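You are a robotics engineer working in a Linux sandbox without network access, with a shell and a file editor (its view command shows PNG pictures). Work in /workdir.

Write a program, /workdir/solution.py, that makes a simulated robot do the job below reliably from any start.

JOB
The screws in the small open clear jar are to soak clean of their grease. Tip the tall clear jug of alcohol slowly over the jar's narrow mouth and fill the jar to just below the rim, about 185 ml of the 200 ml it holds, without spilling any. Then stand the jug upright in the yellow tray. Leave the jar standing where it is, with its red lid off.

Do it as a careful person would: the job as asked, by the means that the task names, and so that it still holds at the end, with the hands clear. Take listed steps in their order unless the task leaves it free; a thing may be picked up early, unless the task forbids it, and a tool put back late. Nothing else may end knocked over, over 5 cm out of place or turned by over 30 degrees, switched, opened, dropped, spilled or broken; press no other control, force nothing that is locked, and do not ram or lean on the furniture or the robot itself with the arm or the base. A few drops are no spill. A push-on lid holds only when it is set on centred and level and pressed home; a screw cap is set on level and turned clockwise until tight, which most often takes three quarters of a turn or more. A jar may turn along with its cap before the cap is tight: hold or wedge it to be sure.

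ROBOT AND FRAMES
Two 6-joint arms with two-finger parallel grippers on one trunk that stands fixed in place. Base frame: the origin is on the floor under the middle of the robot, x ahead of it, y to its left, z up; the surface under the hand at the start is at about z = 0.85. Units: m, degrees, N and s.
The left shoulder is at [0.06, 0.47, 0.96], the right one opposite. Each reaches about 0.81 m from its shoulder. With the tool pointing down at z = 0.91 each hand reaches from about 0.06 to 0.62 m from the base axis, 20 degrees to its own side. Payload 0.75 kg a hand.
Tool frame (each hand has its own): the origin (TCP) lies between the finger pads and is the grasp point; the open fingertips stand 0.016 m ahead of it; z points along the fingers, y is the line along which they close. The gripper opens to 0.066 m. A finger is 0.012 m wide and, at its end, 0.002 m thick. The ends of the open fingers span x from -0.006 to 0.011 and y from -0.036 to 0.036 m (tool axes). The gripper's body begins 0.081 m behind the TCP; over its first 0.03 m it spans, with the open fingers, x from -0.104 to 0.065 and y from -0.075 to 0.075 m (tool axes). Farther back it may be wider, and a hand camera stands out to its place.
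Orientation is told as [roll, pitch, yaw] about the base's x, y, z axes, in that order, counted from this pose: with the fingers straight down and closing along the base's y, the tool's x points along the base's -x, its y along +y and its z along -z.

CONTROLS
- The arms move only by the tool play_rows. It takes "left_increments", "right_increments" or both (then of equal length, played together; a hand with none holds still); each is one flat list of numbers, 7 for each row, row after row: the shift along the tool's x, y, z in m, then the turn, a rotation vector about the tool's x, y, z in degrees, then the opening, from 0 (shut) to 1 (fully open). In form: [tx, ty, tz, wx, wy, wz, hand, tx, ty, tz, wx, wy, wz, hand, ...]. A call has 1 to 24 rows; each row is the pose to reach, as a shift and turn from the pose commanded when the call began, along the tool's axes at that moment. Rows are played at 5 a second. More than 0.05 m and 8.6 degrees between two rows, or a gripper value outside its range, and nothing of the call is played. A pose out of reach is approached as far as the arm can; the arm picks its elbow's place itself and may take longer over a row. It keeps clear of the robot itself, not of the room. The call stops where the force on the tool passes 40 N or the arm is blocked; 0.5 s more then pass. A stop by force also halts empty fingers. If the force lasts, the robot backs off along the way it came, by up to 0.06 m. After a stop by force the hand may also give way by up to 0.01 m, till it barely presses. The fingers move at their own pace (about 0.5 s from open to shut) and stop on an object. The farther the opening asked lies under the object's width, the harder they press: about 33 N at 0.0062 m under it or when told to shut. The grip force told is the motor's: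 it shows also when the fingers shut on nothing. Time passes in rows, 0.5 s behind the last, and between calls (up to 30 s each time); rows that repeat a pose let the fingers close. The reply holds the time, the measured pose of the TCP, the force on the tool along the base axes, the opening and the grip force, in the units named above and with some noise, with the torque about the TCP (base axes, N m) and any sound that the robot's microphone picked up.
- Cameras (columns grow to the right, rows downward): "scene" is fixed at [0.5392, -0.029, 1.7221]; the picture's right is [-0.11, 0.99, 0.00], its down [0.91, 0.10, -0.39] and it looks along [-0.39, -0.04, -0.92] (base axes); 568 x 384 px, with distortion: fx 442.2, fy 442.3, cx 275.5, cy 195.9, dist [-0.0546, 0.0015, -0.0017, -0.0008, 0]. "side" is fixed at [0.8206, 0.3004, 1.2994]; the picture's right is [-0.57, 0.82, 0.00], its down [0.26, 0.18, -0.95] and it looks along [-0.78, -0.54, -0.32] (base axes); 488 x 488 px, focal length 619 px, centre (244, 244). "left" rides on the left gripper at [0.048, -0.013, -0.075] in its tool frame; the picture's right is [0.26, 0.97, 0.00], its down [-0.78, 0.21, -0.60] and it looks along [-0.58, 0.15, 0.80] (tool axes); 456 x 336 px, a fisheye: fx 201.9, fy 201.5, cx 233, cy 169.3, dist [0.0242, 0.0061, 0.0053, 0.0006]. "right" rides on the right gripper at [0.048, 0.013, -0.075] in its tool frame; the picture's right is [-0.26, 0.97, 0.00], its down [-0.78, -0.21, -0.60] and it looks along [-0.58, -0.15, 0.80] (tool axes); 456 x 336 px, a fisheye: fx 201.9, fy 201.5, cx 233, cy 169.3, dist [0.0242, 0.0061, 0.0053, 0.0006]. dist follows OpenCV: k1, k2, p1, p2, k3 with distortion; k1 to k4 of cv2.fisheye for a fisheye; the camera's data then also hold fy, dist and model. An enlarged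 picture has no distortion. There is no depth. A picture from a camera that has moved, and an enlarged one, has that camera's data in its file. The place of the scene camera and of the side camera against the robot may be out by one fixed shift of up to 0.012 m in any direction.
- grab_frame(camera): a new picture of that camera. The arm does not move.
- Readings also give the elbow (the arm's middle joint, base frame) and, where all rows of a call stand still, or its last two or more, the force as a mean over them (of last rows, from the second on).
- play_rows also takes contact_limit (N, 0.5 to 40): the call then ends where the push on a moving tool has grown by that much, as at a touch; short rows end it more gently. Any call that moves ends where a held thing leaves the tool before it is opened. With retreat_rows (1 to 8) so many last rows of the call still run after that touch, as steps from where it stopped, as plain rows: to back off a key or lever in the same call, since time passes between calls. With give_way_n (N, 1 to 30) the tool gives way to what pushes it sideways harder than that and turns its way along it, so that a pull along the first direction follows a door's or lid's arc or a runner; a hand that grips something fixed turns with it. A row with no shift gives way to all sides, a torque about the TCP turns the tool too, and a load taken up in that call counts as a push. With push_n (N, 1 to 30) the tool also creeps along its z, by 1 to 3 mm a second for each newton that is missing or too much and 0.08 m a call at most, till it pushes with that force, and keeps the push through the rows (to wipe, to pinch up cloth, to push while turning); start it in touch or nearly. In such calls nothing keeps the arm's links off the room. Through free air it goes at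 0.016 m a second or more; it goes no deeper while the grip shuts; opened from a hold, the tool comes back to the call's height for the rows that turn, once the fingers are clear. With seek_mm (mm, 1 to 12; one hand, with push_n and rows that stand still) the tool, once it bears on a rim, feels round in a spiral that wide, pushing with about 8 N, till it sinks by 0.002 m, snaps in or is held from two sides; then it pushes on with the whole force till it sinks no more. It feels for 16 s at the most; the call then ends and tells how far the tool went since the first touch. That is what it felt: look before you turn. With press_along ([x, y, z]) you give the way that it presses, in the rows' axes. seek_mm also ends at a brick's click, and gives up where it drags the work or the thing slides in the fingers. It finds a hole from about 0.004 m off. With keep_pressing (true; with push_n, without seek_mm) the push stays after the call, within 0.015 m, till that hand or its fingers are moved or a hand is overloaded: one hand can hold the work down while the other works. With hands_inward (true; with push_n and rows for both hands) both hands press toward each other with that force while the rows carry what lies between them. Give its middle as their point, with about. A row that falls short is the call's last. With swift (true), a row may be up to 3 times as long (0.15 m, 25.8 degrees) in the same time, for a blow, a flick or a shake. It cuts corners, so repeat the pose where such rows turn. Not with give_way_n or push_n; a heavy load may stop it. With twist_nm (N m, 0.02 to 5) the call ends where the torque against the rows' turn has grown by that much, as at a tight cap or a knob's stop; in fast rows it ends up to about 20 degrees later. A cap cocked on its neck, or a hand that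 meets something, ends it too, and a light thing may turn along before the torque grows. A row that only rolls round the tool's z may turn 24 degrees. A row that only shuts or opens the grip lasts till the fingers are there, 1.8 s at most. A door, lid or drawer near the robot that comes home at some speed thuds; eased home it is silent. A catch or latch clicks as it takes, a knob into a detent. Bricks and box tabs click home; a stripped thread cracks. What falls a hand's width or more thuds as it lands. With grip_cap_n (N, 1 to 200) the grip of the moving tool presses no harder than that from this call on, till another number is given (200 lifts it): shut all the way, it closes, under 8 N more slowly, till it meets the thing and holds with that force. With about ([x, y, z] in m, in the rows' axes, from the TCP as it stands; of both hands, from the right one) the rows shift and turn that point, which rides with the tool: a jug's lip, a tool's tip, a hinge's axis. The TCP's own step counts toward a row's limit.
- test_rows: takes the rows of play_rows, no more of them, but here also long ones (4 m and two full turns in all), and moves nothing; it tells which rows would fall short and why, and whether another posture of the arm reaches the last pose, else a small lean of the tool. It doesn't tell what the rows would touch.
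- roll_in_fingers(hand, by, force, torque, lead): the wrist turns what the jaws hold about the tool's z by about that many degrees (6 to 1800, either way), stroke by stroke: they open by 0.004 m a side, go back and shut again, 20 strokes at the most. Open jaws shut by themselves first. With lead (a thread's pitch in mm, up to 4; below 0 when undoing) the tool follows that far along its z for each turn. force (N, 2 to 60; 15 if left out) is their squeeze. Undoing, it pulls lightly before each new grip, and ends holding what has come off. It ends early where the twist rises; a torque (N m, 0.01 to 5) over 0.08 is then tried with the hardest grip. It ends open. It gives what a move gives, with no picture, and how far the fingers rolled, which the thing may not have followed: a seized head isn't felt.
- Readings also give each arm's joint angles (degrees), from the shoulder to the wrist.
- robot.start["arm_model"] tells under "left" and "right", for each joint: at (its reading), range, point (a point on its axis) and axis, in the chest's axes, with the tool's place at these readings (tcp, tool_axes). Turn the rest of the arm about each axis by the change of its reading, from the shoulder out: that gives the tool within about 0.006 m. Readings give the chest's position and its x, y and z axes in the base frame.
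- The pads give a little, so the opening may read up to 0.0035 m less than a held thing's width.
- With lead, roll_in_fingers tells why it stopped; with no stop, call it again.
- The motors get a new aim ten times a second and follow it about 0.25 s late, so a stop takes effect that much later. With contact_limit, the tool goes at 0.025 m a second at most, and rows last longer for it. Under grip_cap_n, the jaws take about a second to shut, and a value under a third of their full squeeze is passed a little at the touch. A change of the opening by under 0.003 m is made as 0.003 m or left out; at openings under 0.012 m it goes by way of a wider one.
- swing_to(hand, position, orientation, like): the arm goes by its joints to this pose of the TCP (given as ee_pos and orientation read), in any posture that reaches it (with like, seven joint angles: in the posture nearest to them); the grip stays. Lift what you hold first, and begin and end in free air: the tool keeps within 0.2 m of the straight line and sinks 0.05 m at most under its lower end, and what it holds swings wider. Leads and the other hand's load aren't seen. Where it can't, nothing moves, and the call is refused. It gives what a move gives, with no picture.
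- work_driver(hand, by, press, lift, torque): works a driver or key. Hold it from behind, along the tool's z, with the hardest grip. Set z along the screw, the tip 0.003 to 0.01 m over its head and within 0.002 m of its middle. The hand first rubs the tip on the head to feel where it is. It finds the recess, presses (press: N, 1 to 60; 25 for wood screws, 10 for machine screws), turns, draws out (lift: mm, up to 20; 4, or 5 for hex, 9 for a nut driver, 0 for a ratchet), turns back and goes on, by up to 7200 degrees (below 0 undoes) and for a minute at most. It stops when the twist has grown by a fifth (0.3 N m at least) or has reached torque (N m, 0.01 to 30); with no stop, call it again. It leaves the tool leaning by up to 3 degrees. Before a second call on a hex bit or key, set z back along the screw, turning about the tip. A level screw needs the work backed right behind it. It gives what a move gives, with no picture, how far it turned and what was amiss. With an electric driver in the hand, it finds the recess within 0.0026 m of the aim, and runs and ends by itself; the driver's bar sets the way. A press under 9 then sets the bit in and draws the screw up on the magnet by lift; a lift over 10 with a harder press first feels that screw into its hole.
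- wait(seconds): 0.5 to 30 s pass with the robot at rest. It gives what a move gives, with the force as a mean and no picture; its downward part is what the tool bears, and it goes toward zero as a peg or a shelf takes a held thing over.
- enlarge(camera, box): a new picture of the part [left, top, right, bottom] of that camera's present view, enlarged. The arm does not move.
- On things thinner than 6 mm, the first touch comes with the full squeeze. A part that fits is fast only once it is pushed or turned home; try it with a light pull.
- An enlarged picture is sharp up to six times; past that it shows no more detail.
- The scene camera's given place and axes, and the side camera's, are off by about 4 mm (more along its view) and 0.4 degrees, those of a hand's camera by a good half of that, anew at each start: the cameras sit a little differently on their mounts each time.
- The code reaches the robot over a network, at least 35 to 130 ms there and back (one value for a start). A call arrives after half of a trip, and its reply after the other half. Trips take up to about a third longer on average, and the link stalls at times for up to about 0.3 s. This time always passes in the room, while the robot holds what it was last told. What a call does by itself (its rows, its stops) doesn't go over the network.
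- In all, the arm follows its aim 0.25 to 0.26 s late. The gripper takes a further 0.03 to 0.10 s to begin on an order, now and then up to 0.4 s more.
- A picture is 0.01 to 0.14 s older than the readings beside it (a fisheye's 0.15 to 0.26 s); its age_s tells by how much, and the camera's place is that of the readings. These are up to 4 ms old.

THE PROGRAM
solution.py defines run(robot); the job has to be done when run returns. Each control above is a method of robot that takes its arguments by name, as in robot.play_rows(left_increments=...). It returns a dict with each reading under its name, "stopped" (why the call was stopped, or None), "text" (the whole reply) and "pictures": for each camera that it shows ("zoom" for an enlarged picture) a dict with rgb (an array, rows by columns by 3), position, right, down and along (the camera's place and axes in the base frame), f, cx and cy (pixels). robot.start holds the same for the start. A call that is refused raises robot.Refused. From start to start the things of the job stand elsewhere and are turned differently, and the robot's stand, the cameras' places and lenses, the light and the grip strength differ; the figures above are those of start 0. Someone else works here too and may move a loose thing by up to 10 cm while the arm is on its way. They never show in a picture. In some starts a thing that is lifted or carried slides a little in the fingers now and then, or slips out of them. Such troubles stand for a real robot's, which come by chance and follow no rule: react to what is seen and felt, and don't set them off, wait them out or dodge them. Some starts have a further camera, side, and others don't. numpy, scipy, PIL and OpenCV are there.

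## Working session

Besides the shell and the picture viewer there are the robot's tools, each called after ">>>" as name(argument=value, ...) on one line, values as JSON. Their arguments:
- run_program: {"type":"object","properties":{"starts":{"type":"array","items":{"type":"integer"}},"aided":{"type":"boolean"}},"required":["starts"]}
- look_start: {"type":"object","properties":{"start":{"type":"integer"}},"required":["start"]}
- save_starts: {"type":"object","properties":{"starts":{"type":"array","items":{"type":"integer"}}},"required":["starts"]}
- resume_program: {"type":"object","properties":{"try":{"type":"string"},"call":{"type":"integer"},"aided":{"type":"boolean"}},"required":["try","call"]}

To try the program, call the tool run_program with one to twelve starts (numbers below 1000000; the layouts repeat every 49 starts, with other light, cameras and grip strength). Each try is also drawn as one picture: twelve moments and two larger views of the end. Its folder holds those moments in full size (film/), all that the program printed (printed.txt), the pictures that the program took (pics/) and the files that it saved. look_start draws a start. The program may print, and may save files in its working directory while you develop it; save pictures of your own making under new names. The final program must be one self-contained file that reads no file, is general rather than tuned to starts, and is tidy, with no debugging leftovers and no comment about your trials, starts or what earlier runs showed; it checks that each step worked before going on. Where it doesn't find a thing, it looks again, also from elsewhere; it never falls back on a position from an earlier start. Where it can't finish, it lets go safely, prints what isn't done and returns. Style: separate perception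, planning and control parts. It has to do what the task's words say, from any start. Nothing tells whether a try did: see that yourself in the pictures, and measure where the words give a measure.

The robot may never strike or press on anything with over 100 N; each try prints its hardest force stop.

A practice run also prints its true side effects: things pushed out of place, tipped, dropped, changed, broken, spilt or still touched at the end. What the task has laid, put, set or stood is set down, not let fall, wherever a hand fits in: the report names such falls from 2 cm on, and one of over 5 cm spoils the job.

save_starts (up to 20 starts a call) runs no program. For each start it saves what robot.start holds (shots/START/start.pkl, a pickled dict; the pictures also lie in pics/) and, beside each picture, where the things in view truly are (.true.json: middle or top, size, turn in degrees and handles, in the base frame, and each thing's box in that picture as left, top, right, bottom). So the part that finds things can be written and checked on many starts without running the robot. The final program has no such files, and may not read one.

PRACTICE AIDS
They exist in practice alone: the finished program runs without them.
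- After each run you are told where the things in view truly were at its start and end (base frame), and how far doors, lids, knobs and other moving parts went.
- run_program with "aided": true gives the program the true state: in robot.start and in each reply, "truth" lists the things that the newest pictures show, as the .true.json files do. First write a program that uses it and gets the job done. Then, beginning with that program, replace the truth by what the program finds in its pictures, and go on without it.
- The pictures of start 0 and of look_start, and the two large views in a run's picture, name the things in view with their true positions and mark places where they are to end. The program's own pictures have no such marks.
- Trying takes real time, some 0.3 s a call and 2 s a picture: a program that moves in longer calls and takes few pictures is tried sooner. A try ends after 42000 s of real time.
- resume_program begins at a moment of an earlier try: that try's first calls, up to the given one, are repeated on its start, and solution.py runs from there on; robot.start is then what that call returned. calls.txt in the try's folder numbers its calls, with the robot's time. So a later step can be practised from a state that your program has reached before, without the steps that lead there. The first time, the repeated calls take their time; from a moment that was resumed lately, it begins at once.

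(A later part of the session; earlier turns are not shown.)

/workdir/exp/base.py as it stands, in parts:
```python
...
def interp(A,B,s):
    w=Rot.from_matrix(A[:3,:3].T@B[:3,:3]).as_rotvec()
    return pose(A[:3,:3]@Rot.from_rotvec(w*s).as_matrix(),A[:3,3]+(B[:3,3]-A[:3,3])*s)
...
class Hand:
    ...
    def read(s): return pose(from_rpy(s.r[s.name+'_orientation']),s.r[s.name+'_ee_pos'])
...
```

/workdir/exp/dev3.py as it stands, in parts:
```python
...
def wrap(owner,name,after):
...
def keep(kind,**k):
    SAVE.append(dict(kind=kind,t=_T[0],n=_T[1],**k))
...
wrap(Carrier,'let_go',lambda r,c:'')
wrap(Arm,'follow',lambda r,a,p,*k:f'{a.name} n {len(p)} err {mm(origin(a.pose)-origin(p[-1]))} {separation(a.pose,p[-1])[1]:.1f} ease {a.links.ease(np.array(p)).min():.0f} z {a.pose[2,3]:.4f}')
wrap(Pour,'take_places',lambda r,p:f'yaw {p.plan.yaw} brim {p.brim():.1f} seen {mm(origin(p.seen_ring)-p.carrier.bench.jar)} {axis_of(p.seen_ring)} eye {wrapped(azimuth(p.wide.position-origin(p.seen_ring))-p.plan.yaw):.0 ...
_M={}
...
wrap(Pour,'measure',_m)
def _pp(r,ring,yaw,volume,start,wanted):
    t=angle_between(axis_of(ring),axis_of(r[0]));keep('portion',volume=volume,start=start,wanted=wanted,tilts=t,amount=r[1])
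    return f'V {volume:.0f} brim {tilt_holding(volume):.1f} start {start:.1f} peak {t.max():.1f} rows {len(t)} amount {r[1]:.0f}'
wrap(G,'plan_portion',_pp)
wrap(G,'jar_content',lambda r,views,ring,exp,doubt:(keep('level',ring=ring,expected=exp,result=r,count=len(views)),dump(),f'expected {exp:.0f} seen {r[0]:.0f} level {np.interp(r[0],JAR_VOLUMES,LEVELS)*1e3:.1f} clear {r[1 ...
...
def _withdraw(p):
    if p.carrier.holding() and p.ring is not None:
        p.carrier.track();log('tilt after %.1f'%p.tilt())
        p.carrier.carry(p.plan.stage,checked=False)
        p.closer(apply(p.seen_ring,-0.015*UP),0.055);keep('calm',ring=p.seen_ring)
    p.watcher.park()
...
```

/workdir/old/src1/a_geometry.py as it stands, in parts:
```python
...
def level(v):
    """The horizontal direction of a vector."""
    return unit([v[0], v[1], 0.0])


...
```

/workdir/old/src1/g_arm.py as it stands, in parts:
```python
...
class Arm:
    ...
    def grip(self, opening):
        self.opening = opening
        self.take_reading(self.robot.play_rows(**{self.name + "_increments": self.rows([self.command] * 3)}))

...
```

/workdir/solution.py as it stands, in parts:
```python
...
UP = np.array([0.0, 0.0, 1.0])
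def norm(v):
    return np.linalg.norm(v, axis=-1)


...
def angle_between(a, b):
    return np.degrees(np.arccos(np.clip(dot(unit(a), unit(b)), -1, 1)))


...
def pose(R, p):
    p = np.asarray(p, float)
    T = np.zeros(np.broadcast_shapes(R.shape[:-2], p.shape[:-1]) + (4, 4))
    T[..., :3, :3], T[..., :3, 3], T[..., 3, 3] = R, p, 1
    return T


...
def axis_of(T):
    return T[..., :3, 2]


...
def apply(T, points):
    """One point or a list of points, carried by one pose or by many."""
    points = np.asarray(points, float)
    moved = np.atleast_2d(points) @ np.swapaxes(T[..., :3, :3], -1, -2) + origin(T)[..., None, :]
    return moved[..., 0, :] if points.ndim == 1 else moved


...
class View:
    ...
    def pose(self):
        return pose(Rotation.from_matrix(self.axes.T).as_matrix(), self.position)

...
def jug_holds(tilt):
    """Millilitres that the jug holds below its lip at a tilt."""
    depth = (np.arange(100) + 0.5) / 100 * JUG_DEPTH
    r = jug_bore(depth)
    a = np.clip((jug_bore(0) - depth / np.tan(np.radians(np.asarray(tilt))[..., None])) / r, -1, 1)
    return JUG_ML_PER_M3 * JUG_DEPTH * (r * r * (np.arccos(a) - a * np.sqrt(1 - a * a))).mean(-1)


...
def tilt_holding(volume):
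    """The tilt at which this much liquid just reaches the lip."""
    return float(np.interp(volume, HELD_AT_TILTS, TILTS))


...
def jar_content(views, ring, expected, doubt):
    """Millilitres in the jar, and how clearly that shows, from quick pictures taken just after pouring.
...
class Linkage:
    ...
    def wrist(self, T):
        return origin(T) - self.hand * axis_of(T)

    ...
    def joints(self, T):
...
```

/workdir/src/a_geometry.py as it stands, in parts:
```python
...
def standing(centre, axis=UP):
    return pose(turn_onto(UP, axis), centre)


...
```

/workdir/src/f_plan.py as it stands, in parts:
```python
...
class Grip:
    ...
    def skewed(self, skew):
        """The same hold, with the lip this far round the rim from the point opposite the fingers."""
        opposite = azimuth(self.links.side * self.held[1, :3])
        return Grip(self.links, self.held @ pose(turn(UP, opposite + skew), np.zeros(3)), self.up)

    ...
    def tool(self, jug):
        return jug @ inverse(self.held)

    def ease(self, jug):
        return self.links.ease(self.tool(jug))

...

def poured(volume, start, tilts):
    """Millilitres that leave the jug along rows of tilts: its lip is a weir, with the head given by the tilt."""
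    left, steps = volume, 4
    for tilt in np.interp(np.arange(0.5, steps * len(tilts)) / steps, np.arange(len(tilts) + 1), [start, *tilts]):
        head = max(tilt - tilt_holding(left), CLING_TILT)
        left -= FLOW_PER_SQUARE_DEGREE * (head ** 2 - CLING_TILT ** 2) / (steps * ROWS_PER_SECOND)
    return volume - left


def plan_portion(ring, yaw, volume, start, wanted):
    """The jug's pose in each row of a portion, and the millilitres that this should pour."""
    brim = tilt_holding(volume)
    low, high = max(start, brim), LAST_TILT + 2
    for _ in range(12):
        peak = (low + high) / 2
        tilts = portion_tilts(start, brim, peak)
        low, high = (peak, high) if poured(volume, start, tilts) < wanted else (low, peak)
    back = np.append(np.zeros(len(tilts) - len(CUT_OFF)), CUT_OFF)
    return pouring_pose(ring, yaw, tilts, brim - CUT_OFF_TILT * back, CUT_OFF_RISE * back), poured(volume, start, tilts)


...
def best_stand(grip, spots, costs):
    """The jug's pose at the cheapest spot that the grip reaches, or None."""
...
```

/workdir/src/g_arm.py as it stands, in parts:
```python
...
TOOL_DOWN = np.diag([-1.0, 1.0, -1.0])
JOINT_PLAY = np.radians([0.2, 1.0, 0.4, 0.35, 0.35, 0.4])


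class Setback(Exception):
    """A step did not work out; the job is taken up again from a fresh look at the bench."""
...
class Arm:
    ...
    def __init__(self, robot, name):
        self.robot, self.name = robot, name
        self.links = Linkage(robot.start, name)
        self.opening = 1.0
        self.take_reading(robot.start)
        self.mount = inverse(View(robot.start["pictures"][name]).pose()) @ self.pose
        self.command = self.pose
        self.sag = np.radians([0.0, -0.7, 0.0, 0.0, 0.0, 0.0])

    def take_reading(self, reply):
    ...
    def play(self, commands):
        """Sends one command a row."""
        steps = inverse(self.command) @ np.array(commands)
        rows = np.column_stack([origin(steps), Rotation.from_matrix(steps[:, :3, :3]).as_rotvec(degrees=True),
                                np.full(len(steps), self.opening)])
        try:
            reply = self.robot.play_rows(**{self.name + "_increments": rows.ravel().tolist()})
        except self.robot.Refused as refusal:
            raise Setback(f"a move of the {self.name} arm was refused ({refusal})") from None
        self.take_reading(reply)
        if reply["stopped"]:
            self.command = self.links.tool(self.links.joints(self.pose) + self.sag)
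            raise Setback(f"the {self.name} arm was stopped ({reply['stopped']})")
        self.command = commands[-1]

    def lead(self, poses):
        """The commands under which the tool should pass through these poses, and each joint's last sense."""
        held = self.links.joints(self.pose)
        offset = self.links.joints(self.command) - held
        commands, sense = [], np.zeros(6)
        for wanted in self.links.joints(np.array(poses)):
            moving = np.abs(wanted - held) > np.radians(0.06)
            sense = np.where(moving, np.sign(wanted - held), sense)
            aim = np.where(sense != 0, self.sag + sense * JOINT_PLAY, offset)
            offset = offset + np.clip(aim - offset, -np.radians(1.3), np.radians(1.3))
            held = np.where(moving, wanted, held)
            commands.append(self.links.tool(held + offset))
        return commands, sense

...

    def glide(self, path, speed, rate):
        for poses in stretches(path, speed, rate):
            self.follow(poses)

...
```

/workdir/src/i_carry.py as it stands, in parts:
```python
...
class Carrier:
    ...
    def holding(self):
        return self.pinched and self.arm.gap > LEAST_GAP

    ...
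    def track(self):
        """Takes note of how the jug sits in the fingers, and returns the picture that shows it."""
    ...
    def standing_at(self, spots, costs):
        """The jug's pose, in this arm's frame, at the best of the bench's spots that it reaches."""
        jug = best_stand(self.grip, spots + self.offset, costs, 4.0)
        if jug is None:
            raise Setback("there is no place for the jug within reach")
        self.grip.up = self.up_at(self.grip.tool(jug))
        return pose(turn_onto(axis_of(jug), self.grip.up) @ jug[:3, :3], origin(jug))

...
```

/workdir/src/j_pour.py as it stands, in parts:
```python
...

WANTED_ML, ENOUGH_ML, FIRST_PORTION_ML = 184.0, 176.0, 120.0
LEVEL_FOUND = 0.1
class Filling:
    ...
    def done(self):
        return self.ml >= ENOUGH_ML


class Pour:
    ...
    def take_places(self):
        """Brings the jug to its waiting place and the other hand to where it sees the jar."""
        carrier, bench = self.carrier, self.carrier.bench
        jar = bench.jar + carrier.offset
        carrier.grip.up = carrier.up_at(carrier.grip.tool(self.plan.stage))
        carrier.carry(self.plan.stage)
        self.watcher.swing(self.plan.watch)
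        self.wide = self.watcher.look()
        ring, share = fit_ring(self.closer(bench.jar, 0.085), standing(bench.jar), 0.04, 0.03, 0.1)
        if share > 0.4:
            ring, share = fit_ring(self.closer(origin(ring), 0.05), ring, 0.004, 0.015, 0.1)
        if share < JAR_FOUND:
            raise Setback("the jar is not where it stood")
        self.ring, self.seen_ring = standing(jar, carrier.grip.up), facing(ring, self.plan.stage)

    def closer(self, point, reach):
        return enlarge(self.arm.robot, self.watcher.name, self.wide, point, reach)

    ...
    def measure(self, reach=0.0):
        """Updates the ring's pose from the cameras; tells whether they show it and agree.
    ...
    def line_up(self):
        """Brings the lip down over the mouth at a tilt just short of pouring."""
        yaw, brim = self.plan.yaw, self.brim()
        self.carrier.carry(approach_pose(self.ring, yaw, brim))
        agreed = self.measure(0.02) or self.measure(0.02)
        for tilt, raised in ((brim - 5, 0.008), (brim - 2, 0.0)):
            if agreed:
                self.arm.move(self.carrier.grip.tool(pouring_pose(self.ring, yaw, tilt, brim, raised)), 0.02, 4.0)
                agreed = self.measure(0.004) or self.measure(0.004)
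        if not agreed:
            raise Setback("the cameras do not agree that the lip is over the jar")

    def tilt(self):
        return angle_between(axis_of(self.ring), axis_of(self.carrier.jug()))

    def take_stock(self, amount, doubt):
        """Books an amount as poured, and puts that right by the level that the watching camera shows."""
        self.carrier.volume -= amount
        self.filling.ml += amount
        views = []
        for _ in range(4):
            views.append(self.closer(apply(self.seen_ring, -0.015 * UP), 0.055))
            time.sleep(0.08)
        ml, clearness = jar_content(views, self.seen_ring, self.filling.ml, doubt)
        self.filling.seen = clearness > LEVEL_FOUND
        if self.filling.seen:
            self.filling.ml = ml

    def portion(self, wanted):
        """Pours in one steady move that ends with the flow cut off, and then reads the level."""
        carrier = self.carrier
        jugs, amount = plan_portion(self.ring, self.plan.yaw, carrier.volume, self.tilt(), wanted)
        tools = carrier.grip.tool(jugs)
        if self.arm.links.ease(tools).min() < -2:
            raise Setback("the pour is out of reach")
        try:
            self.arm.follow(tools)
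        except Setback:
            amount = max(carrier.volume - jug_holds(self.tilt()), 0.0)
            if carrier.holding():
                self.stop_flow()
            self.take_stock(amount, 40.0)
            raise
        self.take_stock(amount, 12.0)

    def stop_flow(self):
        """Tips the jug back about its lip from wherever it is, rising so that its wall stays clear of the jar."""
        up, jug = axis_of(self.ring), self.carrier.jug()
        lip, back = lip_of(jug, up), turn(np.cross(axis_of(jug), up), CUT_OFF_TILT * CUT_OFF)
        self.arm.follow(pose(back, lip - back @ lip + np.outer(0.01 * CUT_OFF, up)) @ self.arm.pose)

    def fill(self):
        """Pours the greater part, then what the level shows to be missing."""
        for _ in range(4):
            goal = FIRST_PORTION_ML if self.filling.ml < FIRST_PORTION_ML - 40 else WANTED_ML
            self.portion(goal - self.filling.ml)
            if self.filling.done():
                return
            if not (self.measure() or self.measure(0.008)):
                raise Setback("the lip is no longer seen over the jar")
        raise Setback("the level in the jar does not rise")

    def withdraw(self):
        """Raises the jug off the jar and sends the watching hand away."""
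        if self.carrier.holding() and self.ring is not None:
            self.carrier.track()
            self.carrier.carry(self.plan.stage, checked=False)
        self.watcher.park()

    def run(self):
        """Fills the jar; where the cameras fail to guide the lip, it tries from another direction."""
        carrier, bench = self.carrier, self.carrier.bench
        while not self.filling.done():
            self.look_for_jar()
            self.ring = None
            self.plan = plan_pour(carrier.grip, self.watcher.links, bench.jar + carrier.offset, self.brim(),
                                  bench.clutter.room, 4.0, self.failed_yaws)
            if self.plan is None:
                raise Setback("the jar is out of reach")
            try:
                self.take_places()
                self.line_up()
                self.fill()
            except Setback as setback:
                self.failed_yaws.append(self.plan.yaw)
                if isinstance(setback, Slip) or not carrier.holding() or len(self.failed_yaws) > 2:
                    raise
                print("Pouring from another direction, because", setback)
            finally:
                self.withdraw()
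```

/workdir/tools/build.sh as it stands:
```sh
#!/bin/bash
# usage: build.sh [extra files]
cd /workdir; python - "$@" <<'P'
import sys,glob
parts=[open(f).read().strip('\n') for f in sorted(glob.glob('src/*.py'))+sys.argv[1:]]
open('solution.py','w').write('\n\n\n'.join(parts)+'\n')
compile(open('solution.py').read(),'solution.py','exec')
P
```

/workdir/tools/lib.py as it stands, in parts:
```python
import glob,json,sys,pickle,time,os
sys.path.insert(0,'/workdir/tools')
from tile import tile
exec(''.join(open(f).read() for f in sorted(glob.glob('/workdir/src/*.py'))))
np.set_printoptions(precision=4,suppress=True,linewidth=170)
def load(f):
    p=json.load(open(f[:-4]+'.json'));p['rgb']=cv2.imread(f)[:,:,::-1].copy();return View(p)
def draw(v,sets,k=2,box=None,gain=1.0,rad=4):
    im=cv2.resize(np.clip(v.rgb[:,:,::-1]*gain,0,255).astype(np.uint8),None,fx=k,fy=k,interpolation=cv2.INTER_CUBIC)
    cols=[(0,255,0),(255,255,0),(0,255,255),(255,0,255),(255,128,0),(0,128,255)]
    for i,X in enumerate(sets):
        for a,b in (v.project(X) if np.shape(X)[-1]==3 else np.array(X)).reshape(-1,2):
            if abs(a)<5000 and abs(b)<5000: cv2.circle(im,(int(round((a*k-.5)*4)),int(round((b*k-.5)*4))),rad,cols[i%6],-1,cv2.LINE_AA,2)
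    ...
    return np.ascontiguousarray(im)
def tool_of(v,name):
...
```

```bash
cd /workdir; cat > tools/ed.py <<'P'
def sub(f,a,b):
    s=open(f).read();assert s.count(a)==1,(f,a,s.count(a));open(f,'w').write(s.replace(a,b))
def between(f,a,b,new):
    s=open(f).read();assert s.count(a)==1,(f,a,s.count(a));i=s.index(a);j=s.index(b,i) if b else len(s);open(f,'w').write(s[:i]+new+s[j:])
P
python - <<'P'
exec(open('tools/ed.py').read())
f='src/g_arm.py'
sub(f,'''JOINT_PLAY = np.radians([0.2, 1.0, 0.4, 0.35, 0.35, 0.4])
''','''
# How far each joint trails its command under load (sag) and friction (play); both grow with the wrist's reach.
JOINT_SAG, SAG_PER_METRE = np.radians([[0, 1.3, -0.75, 0, 0, 0], [0, -4.8, 1.7, 0, 0, 0]])
JOINT_PLAY, PLAY_PER_METRE = np.radians([[0.2, 0.37, 0.42, 0.35, 0.33, 0.33], [0, 1.75, 0, 0, 0, 0]])
''')
sub(f,'''        self.command = self.pose
        self.sag = np.radians([0.0, -0.7, 0.0, 0.0, 0.0, 0.0])
''','''        self.command, self.sag = self.pose, JOINT_SAG
''')
sub(f,'''            self.command = self.links.tool(self.links.joints(self.pose) + self.sag)
''','''            self.command = self.pose
''')
between(f,'    def lead(self, poses):','    def glide(','''    def drag(self, T):
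        """Each joint's sag and play at a tool pose."""
        reach = norm((self.links.wrist(T) - self.links.shoulder)[:2])
        return self.sag + reach * SAG_PER_METRE, JOINT_PLAY + reach * PLAY_PER_METRE

    def lead(self, poses):
        """The commands under which the tool should pass through these poses, and each joint's last sense."""
        held = self.links.joints(self.pose)
        offset = self.links.joints(self.command) - held
        commands, sense = [], np.zeros(6)
        for T in poses:
            wanted, (sag, play) = self.links.joints(T), self.drag(T)
            moving = np.abs(wanted - held) > np.radians(0.06)
            sense = np.where(moving, np.sign(wanted - held), sense)
            aim = np.where(sense != 0, sag + sense * play, offset)
            offset = offset + np.clip(aim - offset, -np.radians(1.5), np.radians(1.5))
            held = np.where(moving, wanted, held)
            commands.append(self.links.tool(held + offset))
        return commands, sense

    def follow(self, poses, in_free_air=True):
        """Plays one pose a row; in free air, it learns each joint's sag from how far it trails its command."""
        before = self.links.joints(self.pose)
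        commands, sense = self.lead(poses)
        self.play(commands)
        if in_free_air:
            now, (sag, play) = self.links.joints(self.pose), self.drag(self.pose)
            lag = self.links.joints(self.command) - now - sag
            slid = (np.abs(now - before) > np.radians(0.15)) & (sense != 0)
            self.sag = self.sag + 0.7 * (lag - np.where(slid, sense * play, np.clip(lag, -play, play)))

''')
f='src/i_carry.py'
sub(f,'best_stand(self.grip, spots + self.offset, costs, 4.0)','best_stand(self.grip, spots + self.offset, costs)')
f='src/j_pour.py'
sub(f,'WANTED_ML, ENOUGH_ML, FIRST_PORTION_ML = 184.0, 176.0, 120.0','WANTED_ML, ENOUGH_ML, FIRST_PORTION_ML = 186.0, 178.0, 120.0')
sub(f,'''        jar = bench.jar + carrier.offset
        carrier.grip.up =''','''        jar = bench.jar + carrier.offset
        carrier.grip = carrier.grip.skewed(self.plan.skew)
        carrier.grip.up =''')
sub(f,'''((brim - 5, 0.008), (brim - 2, 0.0))''','''((brim - 4.5, 0.008), (brim - 2, 0.0))''')
sub(f,'bench.clutter.room, 4.0, self.failed_yaws)','bench.clutter.room, LEAST_EASE - 3, self.failed_yaws)')
between(f,'    def tilt(self):','    def stop_flow(','''    def tilts(self, tools):
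        return angle_between(axis_of(self.ring), axis_of(np.asarray(tools) @ self.carrier.grip.held))

    def watch_ripples(self):
        views = []
        for _ in range(4):
            views.append(self.closer(apply(self.seen_ring, -0.015 * UP), 0.055))
            time.sleep(0.08)
        return views

    def take_stock(self, views, amount, doubt):
        """Books a reckoned amount as poured, and puts that right by the level that the pictures show.

        Where far less has arrived, the rest is taken to be still in the jug, so that the next portion errs low.
        """
        ml, clearness = jar_content(views, self.seen_ring, self.filling.ml + amount, doubt)
        self.filling.seen = clearness > LEVEL_FOUND
        arrived = ml - self.filling.ml if self.filling.seen else amount
        self.carrier.volume -= min(amount, arrived + 8)
        self.filling.ml += arrived

    def portion(self, wanted):
        """Pours in one steady move that ends with the flow cut off, and then reads the level."""
        carrier, start = self.carrier, self.arm.pose
        tools = carrier.grip.tool(plan_portion(self.ring, self.plan.yaw, carrier.volume, self.tilts(start), wanted))
        if self.arm.links.ease(tools).min() < -2:
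            raise Setback("the pour is out of reach")
        try:
            self.arm.follow(tools)
        except Setback:
            amount = max(carrier.volume - jug_holds(self.tilts(self.arm.pose)), 0.0)
            if carrier.holding():
                self.stop_flow()
            self.take_stock(self.watch_ripples(), amount, 40.0)
            raise
        views = self.watch_ripples()
        if carrier.holding():
            carrier.track()
        self.take_stock(views, poured(carrier.volume, self.tilts(start), self.tilts(tools)), 12.0)

''')
f='src/f_plan.py'
sub(f,'''    """The jug's pose in each row of a portion, and the millilitres that this should pour."""''','''    """The jug's pose in each row of a portion of so many millilitres."""''')
sub(f,'''CUT_OFF_RISE * back), poured(volume, start, tilts)''','''CUT_OFF_RISE * back)''')
f='exp/dev3.py'
between(f,'def _pp(','wrap(G,\'plan_portion\'','''def _pp(r,ring,yaw,volume,start,wanted):
    t=angle_between(axis_of(ring),axis_of(r));keep('portion',volume=volume,start=start,wanted=wanted,tilts=t,amount=wanted)
    return f'V {volume:.0f} brim {tilt_holding(volume):.1f} start {start:.1f} peak {t.max():.1f} rows {len(t)} amount {wanted:.0f}'
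''')
sub(f,"%p.tilt())","%p.tilts(p.arm.pose))")
sub(f,"f'yaw {p.plan.yaw} brim","f'yaw {p.plan.yaw} skew {p.plan.skew} brim")
sub(f,"""ease {a.links.ease(np.array(p)).min():.0f} z {a.pose[2,3]:.4f}')""","""ease {a.links.ease(np.array(p)).min():.0f} z {a.pose[2,3]:.4f} F {norm(a.robot.last[a.name+"_contact_force"]):.0f}')""")
P
grep -n "tilt()" src/*.py; tools/build.sh exp/dev3.py && python -c "
import ast;ast.parse(open('solution.py').read())"; python -m pyflakes solution.py 2>&1 | head; cat runs/011_start25/printed.txt
```

```text
python3.13: No module named pyflakes
Done: the jar holds about 200 ml and the jug stands in the tray.
```

```bash
cd /workdir; python - <<'P'
exec(open('tools/ed.py').read())
f='src/j_pour.py'
between(f,'    def watch_ripples(self):','    def stop_flow(','''    def take_stock(self, amount, doubt):
        """Books an amount as poured, and puts that right by the level that the watching camera shows."""
        self.carrier.volume -= amount
        self.filling.ml += amount
        views = []
        for _ in range(4):
            views.append(self.closer(apply(self.seen_ring, -0.015 * UP), 0.055))
            time.sleep(0.08)
        ml, clearness = jar_content(views, self.seen_ring, self.filling.ml, doubt)
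        self.filling.seen = clearness > LEVEL_FOUND
        if self.filling.seen:
            self.filling.ml = ml

    def portion(self, wanted):
        """Pours in one steady move that ends with the flow cut off, reads the level and returns the tool's poses."""
        carrier, start = self.carrier, self.arm.pose
        tools = carrier.grip.tool(plan_portion(self.ring, self.plan.yaw, carrier.volume, self.tilts(start), wanted))
        if self.arm.links.ease(tools).min() < -2:
            raise Setback("the pour is out of reach")
        try:
            self.arm.follow(tools)
        except Setback:
            amount = max(carrier.volume - jug_holds(self.tilts(self.arm.pose)), 0.0)
            if carrier.holding():
                self.stop_flow()
            self.take_stock(amount, 40.0)
            raise
        self.take_stock(poured(carrier.volume, self.tilts([start, *tools])), 12.0)
        return [start, *tools]

''')
between(f,'    def fill(self):','    def withdraw(','''    def fill(self):
        """Pours the greater part, then what the level shows to be missing.

        The jug may give in the fingers as it tips, so what is left in it is reckoned from how it sits afterwards.
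        """
        for _ in range(4):
            goal = FIRST_PORTION_ML if self.filling.ml < FIRST_PORTION_ML - 40 else WANTED_ML
            volume = self.carrier.volume
            tools = self.portion(goal - self.filling.ml)
            if self.filling.done():
                return
            lined_up = self.measure() or self.measure(0.008)
            self.carrier.volume = volume - poured(volume, self.tilts(tools))
            if not lined_up:
                raise Setback("the lip is no longer seen over the jar")
        raise Setback("the level in the jar does not rise")

''')
f='src/f_plan.py'
sub(f,'def poured(volume, start, tilts):','def poured(volume, tilts):')
sub(f,'np.interp(np.arange(0.5, steps * len(tilts)) / steps, np.arange(len(tilts) + 1), [start, *tilts]):','np.interp(np.arange(0.5 / steps, len(tilts) - 1, 1 / steps), np.arange(len(tilts)), tilts):')
sub(f,'poured(volume, start, tilts) < wanted','poured(volume, [start, *tilts]) < wanted')
P
cat > my/t14.py <<'P'
exec(open('tools/lib.py').read())
ring=standing(np.array([0.4,0,0.917]))
for V in (240,300):
    b=tilt_holding(V);start=b-2;tot=0;vol=V
    for goal in (120,176,186):
        jugs=plan_portion(ring,0.0,vol,start,goal-tot)
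        t=angle_between(axis_of(jugs),UP);a=poured(vol,[start,*t])
        print(V,'brim %.1f'%tilt_holding(vol),'start %.1f'%start,'amount %.0f'%a,len(t),np.round(t,1))
        tot+=a;vol-=a;start=t[-1]
P
python my/t14.py; tools/build.sh exp/dev3.py
```

```text
240 brim 57.7 start 55.7 amount 120 24 [57.3 58.9 60.5 61.9 62.7 63.5 64.3 65.1 65.9 66.6 67.4 68.2 69.  69.8 70.6 71.4 72.2 73.  73.8 74.6 73.  69.1 65.2 63.6]
240 brim 69.2 start 63.6 amount 56 19 [65.2 66.8 68.4 70.1 71.7 73.3 74.1 74.9 75.7 76.5 77.3 78.1 78.9 79.8 80.6 79.  75.1 71.2 69.6]
240 brim 75.7 start 69.6 amount 10 12 [71.2 72.8 74.4 76.1 77.7 79.3 80.3 81.1 79.5 75.6 71.7 70.1]
300 brim 51.3 start 49.3 amount 120 24 [50.9 52.6 54.3 55.6 56.4 57.3 58.1 58.9 59.7 60.6 61.4 62.2 63.1 63.9 64.7 65.6 66.4 67.2 68.  68.9 67.3 63.4 59.5 57.9]
300 brim 63.3 start 57.9 amount 56 18 [59.5 61.2 62.8 64.5 66.1 67.5 68.3 69.2 70.  70.8 71.6 72.4 73.3 74.1 72.5 68.6 64.7 63.1]
300 brim 68.8 start 63.1 amount 10 12 [64.6 66.2 67.7 69.2 70.8 72.3 73.3 74.1 72.5 68.6 64.7 63.1]
```

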